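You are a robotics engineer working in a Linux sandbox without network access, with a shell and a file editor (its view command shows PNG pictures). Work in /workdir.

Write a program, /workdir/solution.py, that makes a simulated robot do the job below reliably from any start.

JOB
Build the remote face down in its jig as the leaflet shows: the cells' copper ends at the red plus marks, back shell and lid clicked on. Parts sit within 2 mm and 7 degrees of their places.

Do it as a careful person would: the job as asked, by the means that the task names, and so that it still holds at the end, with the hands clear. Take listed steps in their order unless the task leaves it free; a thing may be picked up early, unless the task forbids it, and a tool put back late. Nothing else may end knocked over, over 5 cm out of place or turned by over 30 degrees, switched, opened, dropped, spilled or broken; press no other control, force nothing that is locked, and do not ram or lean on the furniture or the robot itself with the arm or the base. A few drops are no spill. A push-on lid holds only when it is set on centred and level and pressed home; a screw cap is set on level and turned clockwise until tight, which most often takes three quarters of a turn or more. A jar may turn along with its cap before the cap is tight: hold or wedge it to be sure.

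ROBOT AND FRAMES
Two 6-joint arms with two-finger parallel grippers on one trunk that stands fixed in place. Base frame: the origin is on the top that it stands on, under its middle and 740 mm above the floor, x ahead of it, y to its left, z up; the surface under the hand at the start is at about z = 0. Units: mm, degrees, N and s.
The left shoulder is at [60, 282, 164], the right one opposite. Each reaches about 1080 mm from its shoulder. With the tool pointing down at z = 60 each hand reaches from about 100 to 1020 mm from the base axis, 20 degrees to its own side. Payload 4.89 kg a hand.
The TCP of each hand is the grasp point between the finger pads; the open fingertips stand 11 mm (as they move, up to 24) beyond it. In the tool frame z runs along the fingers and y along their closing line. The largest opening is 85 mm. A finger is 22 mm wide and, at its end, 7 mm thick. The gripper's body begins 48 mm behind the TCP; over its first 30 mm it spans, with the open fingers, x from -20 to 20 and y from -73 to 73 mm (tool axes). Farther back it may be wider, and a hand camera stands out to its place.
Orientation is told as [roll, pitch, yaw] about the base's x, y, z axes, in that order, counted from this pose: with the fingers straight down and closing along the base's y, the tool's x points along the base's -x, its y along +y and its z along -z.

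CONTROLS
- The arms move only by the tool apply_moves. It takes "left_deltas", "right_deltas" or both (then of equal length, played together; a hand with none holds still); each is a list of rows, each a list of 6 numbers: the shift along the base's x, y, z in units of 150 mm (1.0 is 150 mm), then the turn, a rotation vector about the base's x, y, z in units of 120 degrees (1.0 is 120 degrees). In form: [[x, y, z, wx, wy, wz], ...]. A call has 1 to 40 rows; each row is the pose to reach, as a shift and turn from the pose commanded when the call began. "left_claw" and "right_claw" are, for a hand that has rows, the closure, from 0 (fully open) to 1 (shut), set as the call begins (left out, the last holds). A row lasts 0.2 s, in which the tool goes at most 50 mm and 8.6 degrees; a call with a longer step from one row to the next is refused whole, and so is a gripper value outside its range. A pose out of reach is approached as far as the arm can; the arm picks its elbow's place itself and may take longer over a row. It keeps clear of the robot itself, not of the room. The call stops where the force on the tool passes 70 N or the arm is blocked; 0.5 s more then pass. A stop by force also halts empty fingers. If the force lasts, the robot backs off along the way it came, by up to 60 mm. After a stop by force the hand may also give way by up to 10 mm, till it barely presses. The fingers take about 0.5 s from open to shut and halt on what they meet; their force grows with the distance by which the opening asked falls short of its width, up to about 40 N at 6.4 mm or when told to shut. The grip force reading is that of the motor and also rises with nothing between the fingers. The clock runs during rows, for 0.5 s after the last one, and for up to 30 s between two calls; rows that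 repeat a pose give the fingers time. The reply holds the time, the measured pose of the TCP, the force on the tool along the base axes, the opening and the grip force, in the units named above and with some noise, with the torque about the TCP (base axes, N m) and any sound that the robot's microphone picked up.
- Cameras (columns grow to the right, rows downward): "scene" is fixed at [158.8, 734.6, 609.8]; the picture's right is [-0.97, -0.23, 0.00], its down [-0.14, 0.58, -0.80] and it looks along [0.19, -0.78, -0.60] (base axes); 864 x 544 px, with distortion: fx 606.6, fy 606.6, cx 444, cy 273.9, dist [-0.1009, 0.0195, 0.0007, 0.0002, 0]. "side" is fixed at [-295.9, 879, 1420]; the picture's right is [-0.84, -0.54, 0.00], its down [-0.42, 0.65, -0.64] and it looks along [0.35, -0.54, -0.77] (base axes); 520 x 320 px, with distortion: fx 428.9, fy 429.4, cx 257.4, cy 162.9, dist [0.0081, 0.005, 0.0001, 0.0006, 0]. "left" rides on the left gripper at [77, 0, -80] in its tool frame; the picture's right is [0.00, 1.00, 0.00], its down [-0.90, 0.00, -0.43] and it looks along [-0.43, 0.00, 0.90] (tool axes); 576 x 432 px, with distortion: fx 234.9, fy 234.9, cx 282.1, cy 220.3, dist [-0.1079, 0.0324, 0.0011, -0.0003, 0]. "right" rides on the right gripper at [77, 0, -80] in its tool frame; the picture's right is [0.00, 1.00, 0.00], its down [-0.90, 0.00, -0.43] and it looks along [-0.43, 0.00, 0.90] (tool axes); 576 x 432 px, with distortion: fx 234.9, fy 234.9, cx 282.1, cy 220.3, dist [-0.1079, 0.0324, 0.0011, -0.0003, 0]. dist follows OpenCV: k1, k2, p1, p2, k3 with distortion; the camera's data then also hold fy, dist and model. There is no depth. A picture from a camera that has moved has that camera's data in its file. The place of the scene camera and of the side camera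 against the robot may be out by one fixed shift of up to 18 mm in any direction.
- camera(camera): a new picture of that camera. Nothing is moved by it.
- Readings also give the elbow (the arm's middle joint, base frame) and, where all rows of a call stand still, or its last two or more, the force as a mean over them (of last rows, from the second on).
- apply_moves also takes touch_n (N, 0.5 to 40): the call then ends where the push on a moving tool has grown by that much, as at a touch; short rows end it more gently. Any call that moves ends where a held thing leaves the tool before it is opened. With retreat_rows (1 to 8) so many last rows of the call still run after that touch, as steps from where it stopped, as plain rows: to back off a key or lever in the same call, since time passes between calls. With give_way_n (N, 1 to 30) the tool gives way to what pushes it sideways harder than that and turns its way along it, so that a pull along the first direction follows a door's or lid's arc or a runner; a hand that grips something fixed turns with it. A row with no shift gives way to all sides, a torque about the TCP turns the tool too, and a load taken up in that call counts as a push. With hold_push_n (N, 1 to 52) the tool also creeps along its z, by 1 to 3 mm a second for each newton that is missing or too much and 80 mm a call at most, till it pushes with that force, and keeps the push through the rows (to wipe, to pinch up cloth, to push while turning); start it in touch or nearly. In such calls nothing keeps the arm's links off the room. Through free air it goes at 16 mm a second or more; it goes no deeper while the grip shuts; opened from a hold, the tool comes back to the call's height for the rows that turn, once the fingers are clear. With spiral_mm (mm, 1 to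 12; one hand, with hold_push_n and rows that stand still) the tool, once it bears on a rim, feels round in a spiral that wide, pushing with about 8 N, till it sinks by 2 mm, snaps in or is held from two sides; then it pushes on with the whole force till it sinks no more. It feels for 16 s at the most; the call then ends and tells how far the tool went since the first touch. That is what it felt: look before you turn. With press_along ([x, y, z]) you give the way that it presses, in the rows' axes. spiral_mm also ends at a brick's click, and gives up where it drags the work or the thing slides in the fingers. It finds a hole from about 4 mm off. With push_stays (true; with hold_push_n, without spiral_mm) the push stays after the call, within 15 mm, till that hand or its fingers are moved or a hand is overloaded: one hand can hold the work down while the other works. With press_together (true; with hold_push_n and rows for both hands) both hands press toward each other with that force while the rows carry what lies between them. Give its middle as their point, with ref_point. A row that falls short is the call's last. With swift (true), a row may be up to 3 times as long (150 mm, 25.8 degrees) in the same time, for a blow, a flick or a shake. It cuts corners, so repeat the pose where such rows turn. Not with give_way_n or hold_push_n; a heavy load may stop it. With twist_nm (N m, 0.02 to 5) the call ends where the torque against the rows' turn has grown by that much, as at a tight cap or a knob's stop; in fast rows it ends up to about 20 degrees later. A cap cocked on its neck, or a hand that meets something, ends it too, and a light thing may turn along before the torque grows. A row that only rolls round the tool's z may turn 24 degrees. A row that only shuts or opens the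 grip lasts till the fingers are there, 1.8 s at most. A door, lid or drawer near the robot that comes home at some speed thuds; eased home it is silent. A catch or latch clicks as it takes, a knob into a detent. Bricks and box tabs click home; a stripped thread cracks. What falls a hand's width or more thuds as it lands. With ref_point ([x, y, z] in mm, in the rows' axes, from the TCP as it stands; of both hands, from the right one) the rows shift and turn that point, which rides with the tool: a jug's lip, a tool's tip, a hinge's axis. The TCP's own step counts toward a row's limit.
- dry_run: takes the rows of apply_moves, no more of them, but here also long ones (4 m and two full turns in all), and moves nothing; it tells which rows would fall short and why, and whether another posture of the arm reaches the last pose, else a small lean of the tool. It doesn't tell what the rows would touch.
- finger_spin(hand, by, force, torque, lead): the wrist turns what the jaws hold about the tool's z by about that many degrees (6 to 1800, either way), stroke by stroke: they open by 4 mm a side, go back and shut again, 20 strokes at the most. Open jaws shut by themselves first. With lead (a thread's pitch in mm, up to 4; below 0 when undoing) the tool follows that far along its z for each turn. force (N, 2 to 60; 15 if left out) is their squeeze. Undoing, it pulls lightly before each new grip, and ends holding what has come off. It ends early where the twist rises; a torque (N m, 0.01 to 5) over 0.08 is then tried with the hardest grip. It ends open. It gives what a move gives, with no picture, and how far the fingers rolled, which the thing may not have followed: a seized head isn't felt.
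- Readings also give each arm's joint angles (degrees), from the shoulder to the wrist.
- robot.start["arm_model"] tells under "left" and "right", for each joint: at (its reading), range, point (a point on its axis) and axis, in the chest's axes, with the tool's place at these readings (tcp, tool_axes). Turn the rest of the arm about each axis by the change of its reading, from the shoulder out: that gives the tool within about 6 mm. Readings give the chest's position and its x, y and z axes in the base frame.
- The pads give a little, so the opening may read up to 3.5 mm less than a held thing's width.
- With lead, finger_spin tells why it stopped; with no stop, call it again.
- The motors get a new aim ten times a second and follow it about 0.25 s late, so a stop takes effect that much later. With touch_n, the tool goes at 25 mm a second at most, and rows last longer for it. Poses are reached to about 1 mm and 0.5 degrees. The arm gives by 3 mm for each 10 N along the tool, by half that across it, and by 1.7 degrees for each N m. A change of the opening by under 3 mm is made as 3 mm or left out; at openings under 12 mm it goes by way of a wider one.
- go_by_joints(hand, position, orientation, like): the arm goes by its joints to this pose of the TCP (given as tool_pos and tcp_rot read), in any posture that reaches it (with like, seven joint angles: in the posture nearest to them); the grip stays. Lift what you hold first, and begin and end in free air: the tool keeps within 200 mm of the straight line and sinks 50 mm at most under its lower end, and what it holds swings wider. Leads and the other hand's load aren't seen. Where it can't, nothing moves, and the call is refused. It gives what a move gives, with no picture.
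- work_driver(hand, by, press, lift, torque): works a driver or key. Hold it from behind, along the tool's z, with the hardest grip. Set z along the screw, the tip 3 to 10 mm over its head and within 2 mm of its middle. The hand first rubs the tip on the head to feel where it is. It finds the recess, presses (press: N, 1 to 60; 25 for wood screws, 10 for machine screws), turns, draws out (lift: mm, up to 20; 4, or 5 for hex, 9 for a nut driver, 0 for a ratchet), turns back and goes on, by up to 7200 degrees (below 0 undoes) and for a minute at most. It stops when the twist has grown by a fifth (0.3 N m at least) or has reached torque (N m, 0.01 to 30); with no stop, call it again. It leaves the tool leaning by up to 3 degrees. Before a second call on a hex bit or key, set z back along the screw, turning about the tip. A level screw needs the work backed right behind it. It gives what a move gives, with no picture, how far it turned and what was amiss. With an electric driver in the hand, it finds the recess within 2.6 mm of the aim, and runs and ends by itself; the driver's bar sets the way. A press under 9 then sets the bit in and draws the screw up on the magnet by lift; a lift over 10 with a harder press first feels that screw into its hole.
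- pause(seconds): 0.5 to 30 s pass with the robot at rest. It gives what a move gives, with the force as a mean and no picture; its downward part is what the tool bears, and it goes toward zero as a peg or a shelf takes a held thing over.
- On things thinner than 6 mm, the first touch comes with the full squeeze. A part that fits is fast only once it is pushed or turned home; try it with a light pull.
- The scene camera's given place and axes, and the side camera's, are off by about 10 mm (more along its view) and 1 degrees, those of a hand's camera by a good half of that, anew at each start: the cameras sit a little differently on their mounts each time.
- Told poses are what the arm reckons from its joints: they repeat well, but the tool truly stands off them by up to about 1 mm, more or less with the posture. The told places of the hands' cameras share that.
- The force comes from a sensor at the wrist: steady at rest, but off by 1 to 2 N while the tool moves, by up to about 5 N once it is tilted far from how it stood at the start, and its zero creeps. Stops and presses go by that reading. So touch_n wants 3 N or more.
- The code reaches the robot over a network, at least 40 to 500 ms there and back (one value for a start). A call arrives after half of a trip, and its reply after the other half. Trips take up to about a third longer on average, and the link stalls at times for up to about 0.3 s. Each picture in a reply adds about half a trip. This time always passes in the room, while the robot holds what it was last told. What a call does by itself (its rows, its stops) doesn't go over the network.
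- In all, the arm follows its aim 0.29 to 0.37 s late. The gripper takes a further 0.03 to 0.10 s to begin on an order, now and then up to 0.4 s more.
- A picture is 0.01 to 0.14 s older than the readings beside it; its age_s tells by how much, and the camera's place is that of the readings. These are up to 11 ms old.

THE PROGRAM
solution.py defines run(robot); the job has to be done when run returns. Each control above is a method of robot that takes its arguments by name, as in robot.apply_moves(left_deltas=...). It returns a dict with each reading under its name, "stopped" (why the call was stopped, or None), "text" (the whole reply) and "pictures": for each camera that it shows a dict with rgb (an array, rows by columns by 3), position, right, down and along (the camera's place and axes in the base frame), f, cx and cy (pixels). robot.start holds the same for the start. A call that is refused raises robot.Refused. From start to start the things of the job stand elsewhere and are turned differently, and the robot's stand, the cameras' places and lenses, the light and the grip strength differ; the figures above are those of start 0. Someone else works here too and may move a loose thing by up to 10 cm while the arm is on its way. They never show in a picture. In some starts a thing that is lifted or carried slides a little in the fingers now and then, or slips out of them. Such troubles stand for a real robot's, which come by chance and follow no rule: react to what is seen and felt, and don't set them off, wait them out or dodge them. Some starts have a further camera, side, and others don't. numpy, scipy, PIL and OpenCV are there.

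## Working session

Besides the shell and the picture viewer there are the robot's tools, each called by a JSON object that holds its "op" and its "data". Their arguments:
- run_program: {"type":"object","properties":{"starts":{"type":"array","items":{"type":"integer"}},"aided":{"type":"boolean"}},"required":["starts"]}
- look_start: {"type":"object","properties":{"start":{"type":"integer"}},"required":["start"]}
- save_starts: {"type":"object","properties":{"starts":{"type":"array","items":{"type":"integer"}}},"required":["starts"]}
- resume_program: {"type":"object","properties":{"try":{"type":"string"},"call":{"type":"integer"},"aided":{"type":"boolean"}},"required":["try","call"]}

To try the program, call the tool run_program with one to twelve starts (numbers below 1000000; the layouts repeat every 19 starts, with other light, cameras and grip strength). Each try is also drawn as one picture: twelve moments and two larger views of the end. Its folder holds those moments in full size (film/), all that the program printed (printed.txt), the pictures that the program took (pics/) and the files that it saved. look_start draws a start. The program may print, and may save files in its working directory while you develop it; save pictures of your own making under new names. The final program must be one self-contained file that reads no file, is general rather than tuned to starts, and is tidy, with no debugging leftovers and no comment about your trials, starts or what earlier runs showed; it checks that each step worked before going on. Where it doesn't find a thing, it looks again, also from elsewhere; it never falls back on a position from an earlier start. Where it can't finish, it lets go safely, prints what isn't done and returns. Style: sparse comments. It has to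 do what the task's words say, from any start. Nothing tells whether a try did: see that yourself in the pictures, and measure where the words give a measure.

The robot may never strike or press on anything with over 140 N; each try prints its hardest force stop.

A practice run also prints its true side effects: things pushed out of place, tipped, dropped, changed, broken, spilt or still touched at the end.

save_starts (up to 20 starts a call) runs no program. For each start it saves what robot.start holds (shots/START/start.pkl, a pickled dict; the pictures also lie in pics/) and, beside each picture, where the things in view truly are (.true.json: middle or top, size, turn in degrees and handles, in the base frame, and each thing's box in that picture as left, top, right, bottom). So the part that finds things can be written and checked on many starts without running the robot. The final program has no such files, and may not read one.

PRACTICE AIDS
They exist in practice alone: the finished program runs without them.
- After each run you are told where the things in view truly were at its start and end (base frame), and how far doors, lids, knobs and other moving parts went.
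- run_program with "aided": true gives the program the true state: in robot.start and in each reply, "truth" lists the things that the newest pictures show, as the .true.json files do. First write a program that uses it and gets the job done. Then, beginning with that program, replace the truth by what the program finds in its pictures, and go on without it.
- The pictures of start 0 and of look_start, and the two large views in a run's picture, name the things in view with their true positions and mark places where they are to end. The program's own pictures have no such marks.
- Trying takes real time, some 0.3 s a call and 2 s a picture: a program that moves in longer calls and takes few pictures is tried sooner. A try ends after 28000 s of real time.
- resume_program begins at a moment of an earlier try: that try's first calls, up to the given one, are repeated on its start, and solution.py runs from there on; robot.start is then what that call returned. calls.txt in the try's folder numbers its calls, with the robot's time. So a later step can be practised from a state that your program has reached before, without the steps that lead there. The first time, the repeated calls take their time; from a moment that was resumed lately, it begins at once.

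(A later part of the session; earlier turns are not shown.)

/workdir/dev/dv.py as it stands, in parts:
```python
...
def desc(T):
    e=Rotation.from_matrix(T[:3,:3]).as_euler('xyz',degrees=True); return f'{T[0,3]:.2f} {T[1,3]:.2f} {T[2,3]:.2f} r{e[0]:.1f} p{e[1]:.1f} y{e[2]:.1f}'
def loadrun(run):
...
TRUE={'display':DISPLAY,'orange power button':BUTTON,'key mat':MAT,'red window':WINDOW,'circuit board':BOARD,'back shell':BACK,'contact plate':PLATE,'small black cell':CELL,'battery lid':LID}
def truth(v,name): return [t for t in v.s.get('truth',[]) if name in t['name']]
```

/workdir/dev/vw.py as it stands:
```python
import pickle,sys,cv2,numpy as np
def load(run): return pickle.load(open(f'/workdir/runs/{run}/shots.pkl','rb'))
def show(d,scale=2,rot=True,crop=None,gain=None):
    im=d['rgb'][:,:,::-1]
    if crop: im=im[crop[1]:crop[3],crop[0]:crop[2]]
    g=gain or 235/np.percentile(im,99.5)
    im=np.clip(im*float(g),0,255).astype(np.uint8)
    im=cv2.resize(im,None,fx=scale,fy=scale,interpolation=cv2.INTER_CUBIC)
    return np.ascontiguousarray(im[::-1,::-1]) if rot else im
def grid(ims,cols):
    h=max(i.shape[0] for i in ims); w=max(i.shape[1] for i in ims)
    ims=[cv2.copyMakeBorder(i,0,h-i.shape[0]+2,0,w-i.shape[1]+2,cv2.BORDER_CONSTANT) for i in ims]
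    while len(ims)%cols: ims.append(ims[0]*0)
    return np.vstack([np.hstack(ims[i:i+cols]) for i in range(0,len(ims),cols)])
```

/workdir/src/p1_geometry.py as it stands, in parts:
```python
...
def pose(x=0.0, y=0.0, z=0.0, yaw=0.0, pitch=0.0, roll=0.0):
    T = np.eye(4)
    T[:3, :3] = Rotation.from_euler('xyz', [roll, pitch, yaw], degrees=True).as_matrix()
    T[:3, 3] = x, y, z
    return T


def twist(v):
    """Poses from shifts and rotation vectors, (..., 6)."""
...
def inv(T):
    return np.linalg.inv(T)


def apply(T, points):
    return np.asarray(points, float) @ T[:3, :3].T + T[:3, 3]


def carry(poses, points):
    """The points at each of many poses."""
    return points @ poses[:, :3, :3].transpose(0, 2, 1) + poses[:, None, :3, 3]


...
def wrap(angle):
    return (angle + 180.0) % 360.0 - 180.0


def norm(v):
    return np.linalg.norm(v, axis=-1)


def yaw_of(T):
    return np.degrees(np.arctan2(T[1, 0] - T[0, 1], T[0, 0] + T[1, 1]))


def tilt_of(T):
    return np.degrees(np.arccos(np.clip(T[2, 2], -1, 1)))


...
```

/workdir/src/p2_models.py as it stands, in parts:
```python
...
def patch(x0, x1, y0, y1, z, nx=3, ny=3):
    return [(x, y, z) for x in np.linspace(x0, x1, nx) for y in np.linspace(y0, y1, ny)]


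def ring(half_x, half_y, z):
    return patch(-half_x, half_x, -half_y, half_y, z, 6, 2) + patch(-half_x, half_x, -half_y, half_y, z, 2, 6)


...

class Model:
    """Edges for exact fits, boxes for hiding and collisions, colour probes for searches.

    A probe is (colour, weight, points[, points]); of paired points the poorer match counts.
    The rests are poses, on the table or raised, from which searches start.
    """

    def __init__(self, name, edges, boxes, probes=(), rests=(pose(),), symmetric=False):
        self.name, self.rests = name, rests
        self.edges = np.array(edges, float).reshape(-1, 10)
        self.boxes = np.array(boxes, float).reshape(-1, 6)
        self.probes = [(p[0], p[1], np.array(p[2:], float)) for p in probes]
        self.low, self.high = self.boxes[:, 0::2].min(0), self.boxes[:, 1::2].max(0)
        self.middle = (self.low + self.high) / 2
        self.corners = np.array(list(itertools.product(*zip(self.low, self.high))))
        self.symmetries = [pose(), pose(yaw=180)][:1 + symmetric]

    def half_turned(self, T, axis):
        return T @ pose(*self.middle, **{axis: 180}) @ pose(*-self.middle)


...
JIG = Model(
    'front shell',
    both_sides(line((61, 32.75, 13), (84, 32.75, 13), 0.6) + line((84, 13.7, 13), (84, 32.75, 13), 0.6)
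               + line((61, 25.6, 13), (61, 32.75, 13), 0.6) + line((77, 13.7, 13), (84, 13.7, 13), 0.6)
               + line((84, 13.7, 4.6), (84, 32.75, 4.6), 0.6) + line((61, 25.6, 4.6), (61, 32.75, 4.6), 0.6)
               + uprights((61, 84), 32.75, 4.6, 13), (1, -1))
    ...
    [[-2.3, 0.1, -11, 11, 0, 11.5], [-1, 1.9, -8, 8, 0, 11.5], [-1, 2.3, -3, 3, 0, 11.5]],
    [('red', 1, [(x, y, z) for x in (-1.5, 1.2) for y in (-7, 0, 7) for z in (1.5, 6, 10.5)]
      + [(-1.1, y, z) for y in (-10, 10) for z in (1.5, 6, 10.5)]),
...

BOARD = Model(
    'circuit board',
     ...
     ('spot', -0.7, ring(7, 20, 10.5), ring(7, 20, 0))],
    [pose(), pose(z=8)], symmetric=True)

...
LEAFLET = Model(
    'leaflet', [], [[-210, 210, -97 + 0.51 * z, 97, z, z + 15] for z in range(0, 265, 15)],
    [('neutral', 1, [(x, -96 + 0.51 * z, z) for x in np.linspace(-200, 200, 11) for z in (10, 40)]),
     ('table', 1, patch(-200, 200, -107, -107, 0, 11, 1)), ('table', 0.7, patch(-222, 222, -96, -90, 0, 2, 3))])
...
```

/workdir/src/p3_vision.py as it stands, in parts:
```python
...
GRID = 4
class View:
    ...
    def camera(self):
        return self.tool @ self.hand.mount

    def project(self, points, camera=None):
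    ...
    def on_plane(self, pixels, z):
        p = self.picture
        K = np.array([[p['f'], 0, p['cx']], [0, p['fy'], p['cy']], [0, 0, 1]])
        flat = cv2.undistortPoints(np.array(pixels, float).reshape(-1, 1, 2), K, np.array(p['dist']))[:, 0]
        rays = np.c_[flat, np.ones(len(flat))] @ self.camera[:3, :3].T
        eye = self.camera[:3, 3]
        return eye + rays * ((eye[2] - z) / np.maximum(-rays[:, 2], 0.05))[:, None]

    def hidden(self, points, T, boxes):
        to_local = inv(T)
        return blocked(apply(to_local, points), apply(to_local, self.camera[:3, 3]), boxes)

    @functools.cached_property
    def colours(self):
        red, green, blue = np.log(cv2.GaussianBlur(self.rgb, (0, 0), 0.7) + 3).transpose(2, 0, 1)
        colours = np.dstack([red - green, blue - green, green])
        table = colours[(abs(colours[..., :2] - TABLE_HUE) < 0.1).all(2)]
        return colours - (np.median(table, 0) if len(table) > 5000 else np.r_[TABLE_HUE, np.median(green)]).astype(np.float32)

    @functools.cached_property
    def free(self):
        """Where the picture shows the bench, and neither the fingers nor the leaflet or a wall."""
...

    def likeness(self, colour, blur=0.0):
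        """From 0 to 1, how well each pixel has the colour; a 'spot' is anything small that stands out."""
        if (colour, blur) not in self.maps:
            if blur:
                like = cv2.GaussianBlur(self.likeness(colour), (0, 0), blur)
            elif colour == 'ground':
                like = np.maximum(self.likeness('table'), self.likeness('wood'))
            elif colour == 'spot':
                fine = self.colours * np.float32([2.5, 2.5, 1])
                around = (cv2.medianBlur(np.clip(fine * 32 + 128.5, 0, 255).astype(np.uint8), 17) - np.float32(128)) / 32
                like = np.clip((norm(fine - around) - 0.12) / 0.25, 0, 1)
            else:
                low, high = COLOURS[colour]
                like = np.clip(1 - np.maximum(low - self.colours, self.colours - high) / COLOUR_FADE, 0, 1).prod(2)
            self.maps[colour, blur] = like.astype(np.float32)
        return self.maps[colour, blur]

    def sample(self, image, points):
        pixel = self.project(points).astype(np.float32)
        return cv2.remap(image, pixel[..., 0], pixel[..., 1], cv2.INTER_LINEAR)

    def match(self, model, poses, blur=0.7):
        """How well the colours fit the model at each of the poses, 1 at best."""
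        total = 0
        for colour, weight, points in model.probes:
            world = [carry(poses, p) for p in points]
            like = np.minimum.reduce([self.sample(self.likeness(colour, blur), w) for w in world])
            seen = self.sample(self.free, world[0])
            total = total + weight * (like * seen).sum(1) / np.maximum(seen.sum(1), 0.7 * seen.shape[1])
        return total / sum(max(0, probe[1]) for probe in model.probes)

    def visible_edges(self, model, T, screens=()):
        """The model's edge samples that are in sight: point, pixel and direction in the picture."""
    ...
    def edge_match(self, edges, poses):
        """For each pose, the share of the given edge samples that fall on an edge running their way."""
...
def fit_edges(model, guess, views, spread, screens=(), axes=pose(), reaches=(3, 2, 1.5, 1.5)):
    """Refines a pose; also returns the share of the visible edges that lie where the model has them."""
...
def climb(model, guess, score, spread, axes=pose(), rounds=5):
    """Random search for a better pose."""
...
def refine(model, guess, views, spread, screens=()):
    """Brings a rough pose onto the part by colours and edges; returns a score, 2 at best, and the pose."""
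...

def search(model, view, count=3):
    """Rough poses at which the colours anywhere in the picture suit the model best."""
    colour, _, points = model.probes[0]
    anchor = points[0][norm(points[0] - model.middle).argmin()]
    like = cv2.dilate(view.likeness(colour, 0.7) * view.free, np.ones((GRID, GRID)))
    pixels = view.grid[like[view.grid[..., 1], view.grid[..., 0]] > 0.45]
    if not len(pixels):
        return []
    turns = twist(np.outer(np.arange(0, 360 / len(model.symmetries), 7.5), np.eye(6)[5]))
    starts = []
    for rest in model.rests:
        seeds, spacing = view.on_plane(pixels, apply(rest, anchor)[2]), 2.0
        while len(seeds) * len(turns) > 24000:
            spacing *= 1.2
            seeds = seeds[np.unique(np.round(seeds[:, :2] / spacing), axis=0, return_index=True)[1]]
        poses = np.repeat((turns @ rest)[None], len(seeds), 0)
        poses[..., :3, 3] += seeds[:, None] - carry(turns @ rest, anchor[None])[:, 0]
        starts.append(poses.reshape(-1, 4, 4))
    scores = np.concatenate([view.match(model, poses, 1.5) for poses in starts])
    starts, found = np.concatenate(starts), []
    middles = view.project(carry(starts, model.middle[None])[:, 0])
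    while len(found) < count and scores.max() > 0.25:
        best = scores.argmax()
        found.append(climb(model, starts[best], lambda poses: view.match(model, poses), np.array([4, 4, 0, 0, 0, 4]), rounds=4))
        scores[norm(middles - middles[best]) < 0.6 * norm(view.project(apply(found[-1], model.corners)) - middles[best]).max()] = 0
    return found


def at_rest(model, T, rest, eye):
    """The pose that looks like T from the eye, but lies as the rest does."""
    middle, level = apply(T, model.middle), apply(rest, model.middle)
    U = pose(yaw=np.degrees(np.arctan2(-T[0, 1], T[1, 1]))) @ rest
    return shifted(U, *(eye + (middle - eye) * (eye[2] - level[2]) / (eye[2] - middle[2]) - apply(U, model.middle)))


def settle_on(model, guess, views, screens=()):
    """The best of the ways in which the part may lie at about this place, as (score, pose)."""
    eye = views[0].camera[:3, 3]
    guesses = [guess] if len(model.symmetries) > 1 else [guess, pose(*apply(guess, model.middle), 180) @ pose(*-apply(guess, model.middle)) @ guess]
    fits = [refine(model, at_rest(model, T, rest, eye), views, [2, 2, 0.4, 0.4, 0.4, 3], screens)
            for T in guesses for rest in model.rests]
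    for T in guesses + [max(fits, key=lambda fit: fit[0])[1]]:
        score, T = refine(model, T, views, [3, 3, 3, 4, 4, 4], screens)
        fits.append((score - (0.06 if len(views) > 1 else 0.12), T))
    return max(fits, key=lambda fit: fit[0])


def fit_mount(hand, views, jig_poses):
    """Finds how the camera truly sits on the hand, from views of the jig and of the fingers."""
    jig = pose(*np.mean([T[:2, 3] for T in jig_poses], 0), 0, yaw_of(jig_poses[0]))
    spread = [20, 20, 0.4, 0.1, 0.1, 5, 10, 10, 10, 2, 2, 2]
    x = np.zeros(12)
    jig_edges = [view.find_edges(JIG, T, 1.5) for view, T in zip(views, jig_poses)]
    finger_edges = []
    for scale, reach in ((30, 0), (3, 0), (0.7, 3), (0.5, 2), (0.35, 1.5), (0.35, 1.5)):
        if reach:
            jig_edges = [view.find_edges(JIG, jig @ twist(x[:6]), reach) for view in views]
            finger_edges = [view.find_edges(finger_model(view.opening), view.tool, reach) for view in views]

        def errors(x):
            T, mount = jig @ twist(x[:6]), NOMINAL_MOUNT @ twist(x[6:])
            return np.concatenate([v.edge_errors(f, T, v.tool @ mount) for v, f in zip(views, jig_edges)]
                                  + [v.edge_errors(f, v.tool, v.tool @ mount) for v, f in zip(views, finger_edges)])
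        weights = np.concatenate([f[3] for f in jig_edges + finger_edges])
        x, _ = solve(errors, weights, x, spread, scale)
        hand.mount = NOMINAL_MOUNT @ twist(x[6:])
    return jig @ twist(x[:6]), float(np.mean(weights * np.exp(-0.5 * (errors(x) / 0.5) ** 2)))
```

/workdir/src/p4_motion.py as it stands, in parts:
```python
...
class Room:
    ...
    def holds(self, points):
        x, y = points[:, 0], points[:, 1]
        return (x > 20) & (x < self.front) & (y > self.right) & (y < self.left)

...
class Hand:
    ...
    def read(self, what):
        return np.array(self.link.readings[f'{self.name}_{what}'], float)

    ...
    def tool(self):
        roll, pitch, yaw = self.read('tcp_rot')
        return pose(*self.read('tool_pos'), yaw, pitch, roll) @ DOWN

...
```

View /workdir/tmp/a.png

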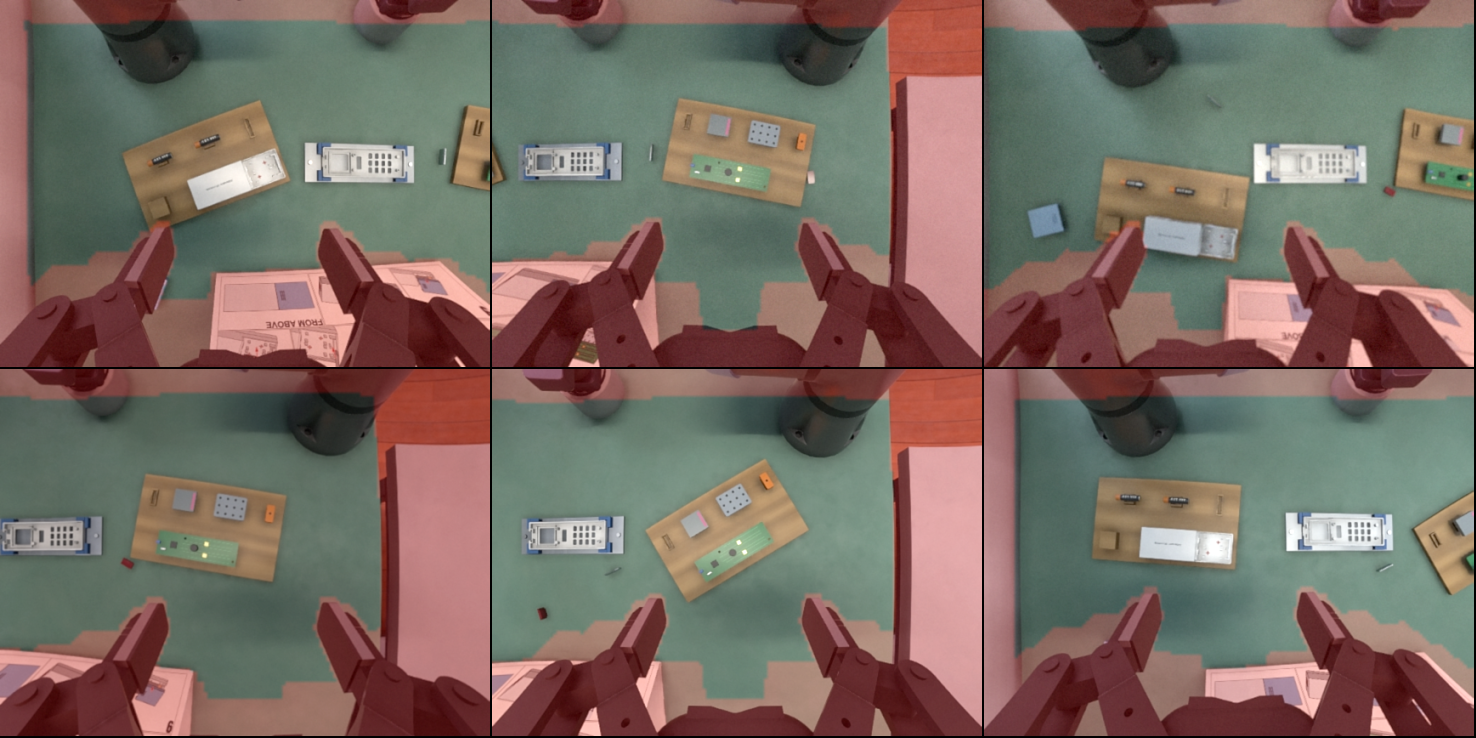

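```bash
cd /workdir && python - <<'E'
p=open('/workdir/src/p2_models.py').read()
p=p.replace("""    The rests are poses, on the table or raised, from which searches start.
""","""    The rests are poses, on the table or raised, from which searches start. Thin parts may also lie flat.
""")
p=p.replace("rests=(pose(),), symmetric=False):","rests=(pose(),), symmetric=False, flat_probes=()):")
p=p.replace("""        self.probes = [(p[0], p[1], np.array(p[2:], float)) for p in probes]
""","""        self.probes, self.flat_probes = ([(p[0], p[1], np.array(p[2:], float)) for p in group] for group in (probes, flat_probes))
""")
p=p.replace("""    def half_turned(self""","""    def lies_flat(self, T):
        return bool(self.flat_probes) and abs(T[2, 0]) > 0.7

    def probes_for(self, T):
        return self.flat_probes if self.lies_flat(T) else self.probes

    def half_turned(self""")
p=p.replace("""class Model:""",'''def flat_outline(colour, half_y, height):
    """The same for a thin part that lies on its face."""
    inside, outside = ([(0, y, x + height / 2) for x, y, _ in ring(height / 2 + m, half_y + m, 0)] for m in (-2, 3.5))
    return [(colour, 1, inside), (colour, -0.5, outside), ('ground', -0.5, inside), ('ground', 0.5, outside)]


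class Model:''')
a=p.index("    [('red', 1, [(x, y, z) for x in (-1.5"); b=p.index("BOARD = Model")
p=p[:a]+"""    [('red', 1, patch(-1.2, 1.2, -7, 7, 11.5, 2, 4) + patch(-1.1, -1.1, -10, 10, 11.5, 1, 2) + patch(0, 0, -7, 7, 5, 1, 4)),
     ('red', -0.7, ring(4.8, 13.5, 11.5), ring(4.8, 13.5, 0)),
     ('ground', -0.5, patch(-1.2, 1.2, -7, 7, 11.5, 2, 4)), ('ground', 0.4, patch(-5, 5, -14, 14, 11.5, 2, 2))],
    [pose(), pose(z=8), pose(z=2.3, pitch=90), pose(z=2.3, pitch=-90)], flat_probes=flat_outline('red', 11, 11.5))

"""+p[b:]
p=p.replace("    [pose(), pose(z=8)], symmetric=True)","    [pose(), pose(z=8), pose(z=1.5, pitch=90)], symmetric=True, flat_probes=flat_outline('neutral', 15, 10.5))")
open('/workdir/src/p2_models.py','w').write(p)

p=open('/workdir/src/p3_vision.py').read()
p=p.replace("""        total = 0
        for colour, weight, points in model.probes:""","""        total, probes = 0, model.probes_for(poses[0])
        for colour, weight, points in probes:""").replace("for probe in model.probes)","for probe in probes)")
a=p.index("def search"); b=p.index("def at_rest")
p=p[:a]+'''def search(model, view, handicap=None, count=3):
    """Rough poses at which the colours anywhere in the picture suit the model best."""
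    turns = twist(np.outer(np.arange(0, 360 / len(model.symmetries), 7.5), np.eye(6)[5]))
    starts, scores = [], []
    for rest in model.rests:
        colour, _, points = model.probes_for(rest)[0]
        anchor = points[0][norm(points[0] - model.middle).argmin()]
        like = cv2.dilate(view.likeness(colour, 0.7) * view.free, np.ones((GRID, GRID)))
        pixels = view.grid[like[view.grid[..., 1], view.grid[..., 0]] > 0.45]
        if not len(pixels):
            continue
        seeds, spacing = view.on_plane(pixels, apply(rest, anchor)[2]), 2.0
        while len(seeds) * len(turns) > 30000:
            spacing *= 1.1
            seeds = seeds[np.unique(np.round(seeds[:, :2] / spacing), axis=0, return_index=True)[1]]
        poses = np.repeat((turns @ rest)[None], len(seeds), 0)
        poses[..., :3, 3] += seeds[:, None] - carry(turns @ rest, anchor[None])[:, 0]
        starts.append(poses.reshape(-1, 4, 4))
        scores.append(view.match(model, starts[-1], 1.5))
    if not starts:
        return []
    starts, scores, found = np.concatenate(starts), np.concatenate(scores), []
    starts, scores = starts[scores > 0.2], scores[scores > 0.2]
    middles = carry(starts, model.middle[None])[:, 0]
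    if handicap:
        scores = scores - 0.5 * handicap(middles)
    pixels = view.project(middles)
    while len(found) < count and (scores > 0).any():
        best = scores.argmax()
        found.append(climb(model, starts[best], lambda poses: view.match(model, poses), np.array([4, 4, 0, 0, 0, 4]), rounds=4))
        scores[norm(pixels - pixels[best]) < 0.6 * norm(view.project(apply(found[-1], model.corners)) - pixels[best]).max()] = 0
    return found


'''+p[b:]
a=p.index("def settle_on"); b=p.index("def fit_mount")
p=p[:a]+'''def settle_on(model, guess, views, screens=()):
    """The best of the ways in which the part may lie at about this place, as (score, pose)."""
    eye, flat = views[0].camera[:3, 3], model.lies_flat(guess)
    guesses = [guess] if flat or len(model.symmetries) > 1 else [guess, model.half_turned(guess, 'yaw')]
    fits = [refine(model, at_rest(model, T, rest, eye), views, [2, 2, 0.4, 0.4, 0.4, 3], screens)
            for T in guesses for rest in model.rests if model.lies_flat(rest) == flat]
    for T in guesses + [max(fits, key=first)[1]]:
        score, T = refine(model, T, views, [3, 3, 3, 4, 4, 4], screens)
        fits.append((score - (0.06 if len(views) > 1 and not flat else 0.15), T))
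    score, T = max(fits, key=first)
    if flat and T[:3, 2] @ guess[:3, 2] < 0:
        T = model.half_turned(T, 'roll')
    return score, T


def track(model, held, view):
    """How a held part sits in the fingers now, given how it sat before."""
    guess, firm = view.tool @ held, [1, 0.5, 0.5, 0.7, 2, 1.5]
    T, quality = fit_edges(model, guess, [view], firm, axes=view.tool)
    edges = view.visible_edges(model, guess)
    slid = climb(model, guess, lambda poses: view.edge_match(edges, poses) + 0.3 * view.match(model, poses),
                 np.array([4, 0, 3, 0, 7, 0]), view.tool)
    slid, better = fit_edges(model, slid, [view], [1, 0.5, 1, 0.7, 2, 1.5], axes=view.tool)
    return (inv(view.tool) @ slid, better) if better > quality + 0.1 else (inv(view.tool) @ T, quality)


def cramped(model, T, view):
    """Whether something stands close to the foot of a part that lies flat."""
    points = apply(T, [(0, y, -z) for y in np.linspace(-20, 20, 9) for z in (5, 9, 13, 17)])[None]
    ground, seen = view.sample(view.likeness('table' if T[2, 3] < 7 else 'wood'), points), view.sample(view.free, points)
    return ((1 - ground) * seen).mean() > 0.1


def table_points(view):
    bare = cv2.erode(view.likeness('table', 2), np.ones((3, 3)))
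    points = view.on_plane(view.grid[bare[view.grid[..., 1], view.grid[..., 0]] > 0.6], 0)
    return points[points[:, 0] > 100]


def find_leaflet(views):
    def score(poses):
        return sum(view.match(LEAFLET, poses, 1.5, masked=False) for view in views)
    poses = twist([(x, y, 0, 0, 0, yaw) for x in range(480, 720, 8) for y in range(-300, 301, 20) for yaw in range(-130, -49, 4)])
    return climb(LEAFLET, poses[score(poses).argmax()], score, np.array([5, 12, 0, 0, 0, 2]))


def find_jig(view, guesses):
    fits = [refine(JIG, U, [view], [5, 5, 5, 2, 2, 2]) for T in guesses for U in (T, JIG.half_turned(T, 'yaw'))]
    return max(fits, key=first, default=(0, None))


'''+p[b:]
p=p.replace("def match(self, model, poses, blur=0.7):","def match(self, model, poses, blur=0.7, masked=True):")
p=p.replace("seen = self.sample(self.free, world[0])","seen = self.sample(self.free if masked else self.past_fingers, world[0])")
a=p.index("    @functools.cached_property\n    def free"); b=p.index("    def likeness")
p=p[:a]+'''    def mask(self, chosen):
        return cv2.resize(chosen.reshape(self.grid.shape[:2]).astype(np.float32), self.rgb.shape[1::-1])

    @functools.cached_property
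    def past_fingers(self):
        hidden = self.hidden(self.on_plane(self.grid, 10), self.tool, self.gripper[:-2] + [-1, 1] * 3)
        return self.mask(~hidden & (self.grid[..., 1].ravel() < 0.9 * len(self.rgb)))

    @functools.cached_property
    def free(self):
        """Where the picture shows the bench, and neither the fingers nor the leaflet or a wall."""
        room, ground = self.hand.room, self.on_plane(self.grid, 10)
        if room.leaflet is None:
            return self.past_fingers
        behind = self.hidden(ground, room.leaflet, LEAFLET.boxes[::2] + [-8, 8, -5, 0, 0, 15])
        return self.past_fingers * self.mask(room.holds(ground) & ~behind)

'''+p[b:]
open('/workdir/src/p3_vision.py','w').write(p)
p=open('/workdir/src/p1_geometry.py').read()
p=p.replace("def yaw_of(","def first(items):\n    return items[0]\n\n\ndef yaw_of(")
open('/workdir/src/p1_geometry.py','w').write(p)
E
cd dev; cat > t15.py <<'E'
from dv import *
import time
for run in sys.argv[1:]:
    V,D=loadrun(run); room=V[0].hand.room; true=room.leaflet; H=[v for v in V if v.tag=='high']; t=time.time()
    print(run,desc(true),'|',*[desc(find_leaflet(h)) + ' |' for h in (H[:1],H[1:],H)],round(time.time()-t,1),[desc(find_jig(v,search(JIG,v))[1])[-6:] for v in H])
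E
python t15.py 013_start9 013_start12 011_start0 011_start7 011_start10 011_start13 | sed 's/ 0.00 r-\?0.0 p-\?0.0//g'
cat > t16.py <<'E'
"""close views: settle_on from a perturbed guess"""
from dv import *
import time
rng=np.random.default_rng(1); only=sys.argv[1].split(',')
for run in sys.argv[2:]:
    V,D=loadrun(run); NM=['display','orange power button','key mat','red window','circuit board','back shell','contact plate','small black cell','small black cell','battery lid']
    for i,v in enumerate(V[:-1]):
        if v.tag!='aside' or V[i+1].tag!='hover': continue
        n=NM[v.step] if not run.startswith('013') else NM[3]; M=TRUE[n]
        if only!=['all'] and not any(o in n for o in only): continue
        t=min(truth(V[i+1],n),key=lambda t:norm(np.array(t['centre'])-V[i+1].tool[:3,3])); t0=time.time()
        C=sorted([refine(M,T,[v],[2,2,3,2,2,3]) for T in search(M,v)],key=lambda c:-c[0])
        near=[c for c in C if norm(apply(c[1],M.middle)-t['centre'])<25]; far=[c for c in C if norm(apply(c[1],M.middle)-t['centre'])>=25]
        if not near: print(run,n,'NONE'); continue
        s1,T1=settle_on(M,near[0][1],[v]); s2,T2=settle_on(M,T1,[v,V[i+1]]); s3=refine(M,T2,[V[i+1]],[.5]*6)[0]
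        e=lambda T:f"{apply(T,M.middle)-t['centre']} z{T[2,3]:.1f} a{wrap(yaw_of(T)-t['yaw']):.0f} t{tilt_of(T):.1f}"+(f' up{T[2,0]:.1f}' if M.lies_flat(T) else '')
        print(f"{run[4:]} {n.split()[-1]:8} {near[0][0]:.2f}/{far[0][0] if far else 0:.2f} | {s1:.2f} {e(T1)} | {s2:.2f} ({s3:.2f}) {e(T2)} {time.time()-t0:.1f}s")
E
python - <<'E'
p=open('t16.py').read().replace("rng=","np.set_printoptions(precision=1);rng="); open('t16.py','w').write(p)
E
python t16.py all 011_start0 011_start13 011_start7; python t16.py window 013_start9 013_start12 | head -8
```

```text
013_start9 563.00 -90.00 y-88.0 | 560.58 -132.03 y-84.9 | 510.89 58.18 y-80.3 | 524.46 -87.75 y-73.8 | 0.9 ['y-90.3', 'y-89.9']
013_start12 596.00 -42.00 y-95.0 | 542.20 -99.14 y-69.0 | 563.29 49.70 y-95.1 | 524.71 -17.30 y-117.3 | 0.8 ['y-90.2', 'y-89.9']
011_start0 613.00 -26.00 y-86.0 | 544.06 36.81 y-118.4 | 540.73 -20.04 -0.00 r0.0 p0.0 y-64.9 | 545.06 -21.43 y-66.5 | 0.6 ['y-89.9', 'y-90.1']
011_start7 614.00 -81.00 y-88.0 | 541.05 53.01 y-78.4 | 546.67 -60.36 y-72.2 | 538.86 -59.66 y-70.3 | 0.6 ['y-89.9', 'y-89.9']
011_start10 585.00 -11.00 y-91.0 | 557.48 51.47 y-93.4 | 561.17 -105.47 y-75.3 | 550.40 -3.96 y-79.2 | 0.5 ['y-90.2', 'y-89.9']
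011_start13 553.00 11.00 y-99.0 | 547.45 18.12 y-98.9 | 545.56 -34.97 -0.00 r0.0 p0.0 y-96.5 | 539.24 -10.10 y-95.6 | 0.7 ['y-89.9', 'y-90.0']
start0 display  1.75/0.75 | 1.73 [ 0.2 -0.4  0.2] z17.1 a1 t0.5 | 1.71 (1.79) [ 0.6 -0.1  1.3] z18.1 a1 t0.9 1.4s
start0 button   1.87/0.00 | 1.86 [ 0.1 -0.2 -0. ] z21.0 a-180 t0.1 | 1.85 (1.88) [ 0.4 -0.   0.3] z21.3 a-179 t0.2 0.8s
start0 mat      1.79/0.73 | 1.78 [0.1 0.5 0.7] z20.5 a-179 t0.1 | 1.77 (1.80) [0.1 0.6 0.9] z20.8 a-179 t0.2 1.5s
start0 window   1.85/0.00 | 1.83 [ 0.6 -0.1 -0.1] z0.1 a-0 t0.1 | 1.77 (1.72) [ 0.5 -0.5  0.6] z0.8 a0 t0.2 1.1s
start0 board    1.79/0.77 | 1.78 [-0.2  0.7  0.6] z17.8 a1 t0.2 | 1.72 (1.74) [-0.1  0.6  0.5] z17.7 a1 t0.2 2.5s
start0 shell    1.83/0.82 | 1.83 [ 0.4 -0.1 -0.1] z12.1 a-0 t0.1 | 1.76 (1.86) [ 0.6 -0.3 -0.3] z11.9 a-0 t0.3 2.9s
011_start0 contact plate NONE
011_start0 small black cell NONE
start0 cell     1.51/0.74 | 1.56 [  6.9  -2.3 -13.9] z5.1 a-1 t0.0 | 1.52 (1.62) [ 0.2  0.6 -0.4] z18.6 a-0 t0.1 1.1s
start0 lid      1.86/0.00 | 1.86 [ 0.7 -0.3  0.2] z3.5 a-0 t0.3 | 1.80 (1.81) [ 0.6 -0.3  0.3] z3.6 a-0 t0.2 1.4s
start13 display  1.69/0.77 | 1.66 [-0.6 -0.1 -0.2] z16.7 a-1 t0.3 | 1.61 (1.66) [-0.2 -0.   0.5] z17.3 a-0 t0.9 1.4s
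start13 button   1.86/0.85 | 1.79 [ 0.1 -0.2 -0.1] z20.9 a179 t0.1 | 1.73 (1.68) [-0.  -0.2 -0.3] z20.7 a179 t0.2 0.8s
start13 mat      1.83/0.75 | 1.83 [-0.5  0.3  0. ] z19.9 a179 t0.2 | 1.78 (1.75) [-0.4  0.3  0.1] z20.0 a179 t0.3 1.7s
start13 window   1.76/0.69 | 1.76 [-0.1  0.9 -0.2] z0.0 a-0 t0.0 | 1.69 (1.63) [-0.   1.  -0.2] z0.1 a1 t0.0 1.2s
start13 board    1.74/0.79 | 1.74 [-0.   0.9  0.1] z17.3 a-0 t0.0 | 1.76 (1.78) [-0.1  1.  -0. ] z17.2 a-0 t0.1 2.4s
start13 shell    1.81/0.79 | 1.81 [-0.4  0.4 -0.1] z12.2 a-0 t0.1 | 1.78 (1.77) [-0.3  0.4  0. ] z12.3 a0 t0.0 2.9s
011_start13 contact plate NONE
start13 cell     1.70/1.68 | 1.75 [1.7 1.1 0.1] z19.1 a0 t0.0 | 1.68 (1.64) [1.6 1.1 0.3] z19.3 a0 t0.1 1.2s
start13 cell     1.67/0.76 | 1.65 [1.  0.5 0.1] z19.1 a0 t0.0 | 1.68 (1.73) [1.2 0.4 0.3] z19.3 a-0 t0.2 1.2s
start13 lid      1.89/0.00 | 1.88 [0.9 1.5 0.1] z3.4 a-0 t0.2 | 1.87 (1.86) [ 0.9  1.7 -0.3] z3.0 a-0 t0.2 1.4s
start7 display  1.62/0.76 | 1.58 [-0.9 -0.4 -0.1] z16.7 a-0 t0.3 | 1.62 (1.76) [-0.6 -0.2  0.4] z17.3 a0 t0.9 1.4s
start7 button   1.79/0.72 | 1.78 [ 0.2  0.6 -0.1] z20.9 a179 t0.1 | 1.77 (1.82) [-0.4  0.2 -1.3] z19.7 a180 t0.1 0.8s
start7 mat      1.77/0.91 | 1.77 [-0.1  0.3 -0. ] z19.8 a180 t0.1 | 1.78 (1.79) [-0.1  0.3 -0.1] z19.8 a180 t0.0 1.6s
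start7 window   1.47/0.95 | 1.82 [-0.1  0.8 -0.3] z-0.0 a0 t0.2 | 1.69 (1.68) [-0.1  0.   1.2] z1.5 a0 t2.3 1.3s
start7 board    1.76/0.79 | 1.76 [-0.4  0.8 -0.4] z16.8 a-0 t0.1 | 1.70 (1.74) [-0.3  0.8 -0.5] z16.7 a-0 t0.3 3.3s
start7 shell    1.77/0.71 | 1.77 [ 0.2  0.5 -0.1] z12.2 a0 t0.1 | 1.73 (1.70) [ 0.2  0.6 -0.1] z12.2 a0 t0.1 3.2s
011_start7 contact plate NONE
start9 window   1.61/0.00 | 1.59 [-2.3 -0.6  4.2] z6.1 a-21 t88.4 up1.0 | 1.39 (1.25) [ 0.3 -0.2  0. ] z2.0 a-26 t89.9 up1.0 1.0s
start9 window   1.72/0.00 | 1.62 [0.  0.1 0.4] z2.4 a154 t90.0 up1.0 | 1.59 (1.62) [ 0.2  0.3 -0.1] z1.9 a154 t89.9 up1.0 0.9s
start9 window   1.72/0.00 | 1.59 [-3.  -0.5  6.2] z8.0 a-20 t88.5 up1.0 | 1.39 (1.20) [ 0.3 -0.2  0.2] z2.2 a-26 t89.9 up1.0 0.9s
start9 window   1.73/0.00 | 1.62 [ 0.1 -0.2  0.4] z2.4 a154 t90.0 up1.0 | 1.59 (1.68) [ 0.4  0.  -0.5] z1.5 a154 t89.9 up1.0 0.9s
start9 window   1.55/1.23 | 1.59 [-5.7  1.8  9.1] z11.9 a-172 t97.8 up-1.0 | 1.62 (1.72) [-0.1  0.3  0.2] z2.2 a-0 t90.2 up1.0 0.9s
start12 window   1.57/0.00 | 1.72 [-0.4 -0.2  0.3] z2.3 a-122 t89.9 up-1.0 | 1.64 (1.65) [-0.4 -0.1  0.6] z2.6 a-122 t89.7 up-1.0 0.9s
start12 window   1.81/0.00 | 1.71 [-0.4 -0.4  0.4] z2.3 a-122 t89.9 up-1.0 | 1.64 (1.68) [-0.3 -0.2  0.4] z2.3 a-122 t89.7 up-1.0 0.9s
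start12 window   1.84/0.00 | 1.72 [-0.3 -0.3  0.4] z2.4 a58 t90.1 up-1.0 | 1.66 (1.80) [ 0.1 -0.4 -0.1] z2.4 a59 t95.5 up-1.0 0.9s
```

```bash
cd /workdir && ls -la . src dev runs | head -100 && wc -l src/*.py && cat build.sh
```

```text
.:
total 104
drwxr-xr-x 10 agent agent  4096 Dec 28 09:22 .
drwxr-xr-x 22 root  root   4096 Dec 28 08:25 ..
drwxr-xr-x  2 agent agent  4096 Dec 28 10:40 __pycache__
-rwxr-xr-x  1 agent agent   125 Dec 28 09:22 build.sh
drwxr-xr-x  2 agent agent  4096 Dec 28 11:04 dev
drwxr-xr-x  2 agent agent  4096 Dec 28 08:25 pics
drwxr-xr-x 22 agent agent  4096 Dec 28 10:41 runs
drwxr-xr-x 21 agent agent  4096 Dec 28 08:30 shots
-rw-r--r--  1 agent agent 52482 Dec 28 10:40 solution.py
drwxr-xr-x  2 agent agent  4096 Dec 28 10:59 src
drwxr-xr-x  3 agent agent  4096 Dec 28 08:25 start0
drwxr-xr-x  2 agent agent  4096 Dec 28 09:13 tmp

dev:
total 172
drwxr-xr-x  2 agent agent 4096 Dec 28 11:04 .
drwxr-xr-x 10 agent agent 4096 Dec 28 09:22 ..
-rw-r--r--  1 agent agent  196 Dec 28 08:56 XL.pkl
-rw-r--r--  1 agent agent 5959 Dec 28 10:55 aid.py
-rw-r--r--  1 agent agent 7332 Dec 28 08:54 ba.py
-rw-r--r--  1 agent agent 3768 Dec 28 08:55 back.pkl
-rw-r--r--  1 agent agent 2627 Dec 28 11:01 dv.py
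-rw-r--r--  1 agent agent  923 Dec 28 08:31 e1.py
-rw-r--r--  1 agent agent 1904 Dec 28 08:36 e2.py
-rw-r--r--  1 agent agent 2100 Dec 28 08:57 e3.py
-rw-r--r--  1 agent agent 1947 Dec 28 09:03 e4.py
-rw-r--r--  1 agent agent 2722 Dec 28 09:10 e5.py
-rw-r--r--  1 agent agent 1801 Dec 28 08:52 geo0.py
-rw-r--r--  1 agent agent 2409 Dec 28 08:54 jig.pkl
-rw-r--r--  1 agent agent 1223 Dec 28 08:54 jig2.pkl
-rw-r--r--  1 agent agent 2858 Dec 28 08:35 lib0.py
-rw-r--r--  1 agent agent 1587 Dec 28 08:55 m_back.py
-rw-r--r--  1 agent agent 1964 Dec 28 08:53 m_jig.py
-rw-r--r--  1 agent agent  659 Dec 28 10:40 res.py
-rw-r--r--  1 agent agent  508 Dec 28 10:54 sh.py
-rw-r--r--  1 agent agent  390 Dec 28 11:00 sv.py
-rw-r--r--  1 agent agent  942 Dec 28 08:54 t1.py
-rw-r--r--  1 agent agent 2598 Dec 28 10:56 t10.py
-rw-r--r--  1 agent agent  664 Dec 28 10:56 t11.py
-rw-r--r--  1 agent agent  949 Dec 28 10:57 t12.py
-rw-r--r--  1 agent agent 1280 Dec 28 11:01 t13.py
-rw-r--r--  1 agent agent  685 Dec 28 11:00 t14.py
-rw-r--r--  1 agent agent  328 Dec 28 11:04 t15.py
-rw-r--r--  1 agent agent 1437 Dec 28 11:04 t16.py
-rw-r--r--  1 agent agent 1841 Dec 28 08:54 t2.py
-rw-r--r--  1 agent agent  786 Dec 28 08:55 t3.py
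-rw-r--r--  1 agent agent 3359 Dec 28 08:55 t4.py
-rw-r--r--  1 agent agent 1743 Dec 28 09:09 t5.py
-rw-r--r--  1 agent agent 1184 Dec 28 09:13 t6.py
-rw-r--r--  1 agent agent 1712 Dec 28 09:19 t7.py
-rw-r--r--  1 agent agent 1644 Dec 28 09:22 t8.py
-rw-r--r--  1 agent agent  943 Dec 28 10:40 t9.py
-rw-r--r--  1 agent agent  783 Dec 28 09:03 vw.py
-rw-r--r--  1 agent agent 1296 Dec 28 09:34 x1.py
-rw-r--r--  1 agent agent 1641 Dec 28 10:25 x2.py
-rw-r--r--  1 agent agent  169 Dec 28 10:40 x3.py

runs:
total 88
drwxr-xr-x 22 agent agent 4096 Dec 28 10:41 .
drwxr-xr-x 10 agent agent 4096 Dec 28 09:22 ..
drwxr-xr-x  3 agent agent 4096 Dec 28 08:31 002_start10
drwxr-xr-x  4 agent agent 4096 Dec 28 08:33 003_start0
drwxr-xr-x  4 agent agent 4096 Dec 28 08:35 004_start0
drwxr-xr-x  4 agent agent 4096 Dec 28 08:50 005_start0
drwxr-xr-x  4 agent agent 4096 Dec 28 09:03 006_start0
drwxr-xr-x  4 agent agent 4096 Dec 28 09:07 007_start0
drwxr-xr-x  4 agent agent 4096 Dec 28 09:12 008_start12
drwxr-xr-x  4 agent agent 4096 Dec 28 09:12 008_start18
drwxr-xr-x  4 agent agent 4096 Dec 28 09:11 008_start3
drwxr-xr-x  4 agent agent 4096 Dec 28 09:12 008_start9
drwxr-xr-x  4 agent agent 4096 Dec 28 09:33 009_start0
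drwxr-xr-x  4 agent agent 4096 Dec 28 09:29 009_start7
drwxr-xr-x  4 agent agent 4096 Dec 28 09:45 010_start0
drwxr-xr-x  4 agent agent 4096 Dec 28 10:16 011_start0
drwxr-xr-x  4 agent agent 4096 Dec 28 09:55 011_start10
drwxr-xr-x  4 agent agent 4096 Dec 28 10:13 011_start13
drwxr-xr-x  4 agent agent 4096 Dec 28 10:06 011_start7
drwxr-xr-x  4 agent agent 4096 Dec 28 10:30 012_start7
drwxr-xr-x  4 agent agent 4096 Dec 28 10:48 013_start12
drwxr-xr-x  4 agent agent 4096 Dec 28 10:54 013_start9

src:
total 72
drwxr-xr-x  2 agent agent  4096 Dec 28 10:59 .
drwxr-xr-x 10 agent agent  4096 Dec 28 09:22 ..
-rw-r--r--  1 agent agent  3733 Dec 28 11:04 p1_geometry.py
-rw-r--r--  1 agent agent 11428 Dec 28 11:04 p2_models.py
-rw-r--r--  1 agent agent 17962 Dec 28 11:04 p3_vision.py
-rw-r--r--  1 agent agent 11067 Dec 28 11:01 p4_motion.py
-rw-r--r--  1 agent agent 15428 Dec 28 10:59 p5_task.py
  129 src/p1_geometry.py
  203 src/p2_models.py
  344 src/p3_vision.py
  242 src/p4_motion.py
  341 src/p5_task.py
 1259 total
#!/bin/bash
# usage: build.sh [dev file]
cd /workdir; cat src/p[1-5]_*.py $1 > solution.py; python -m py_compile solution.py
```

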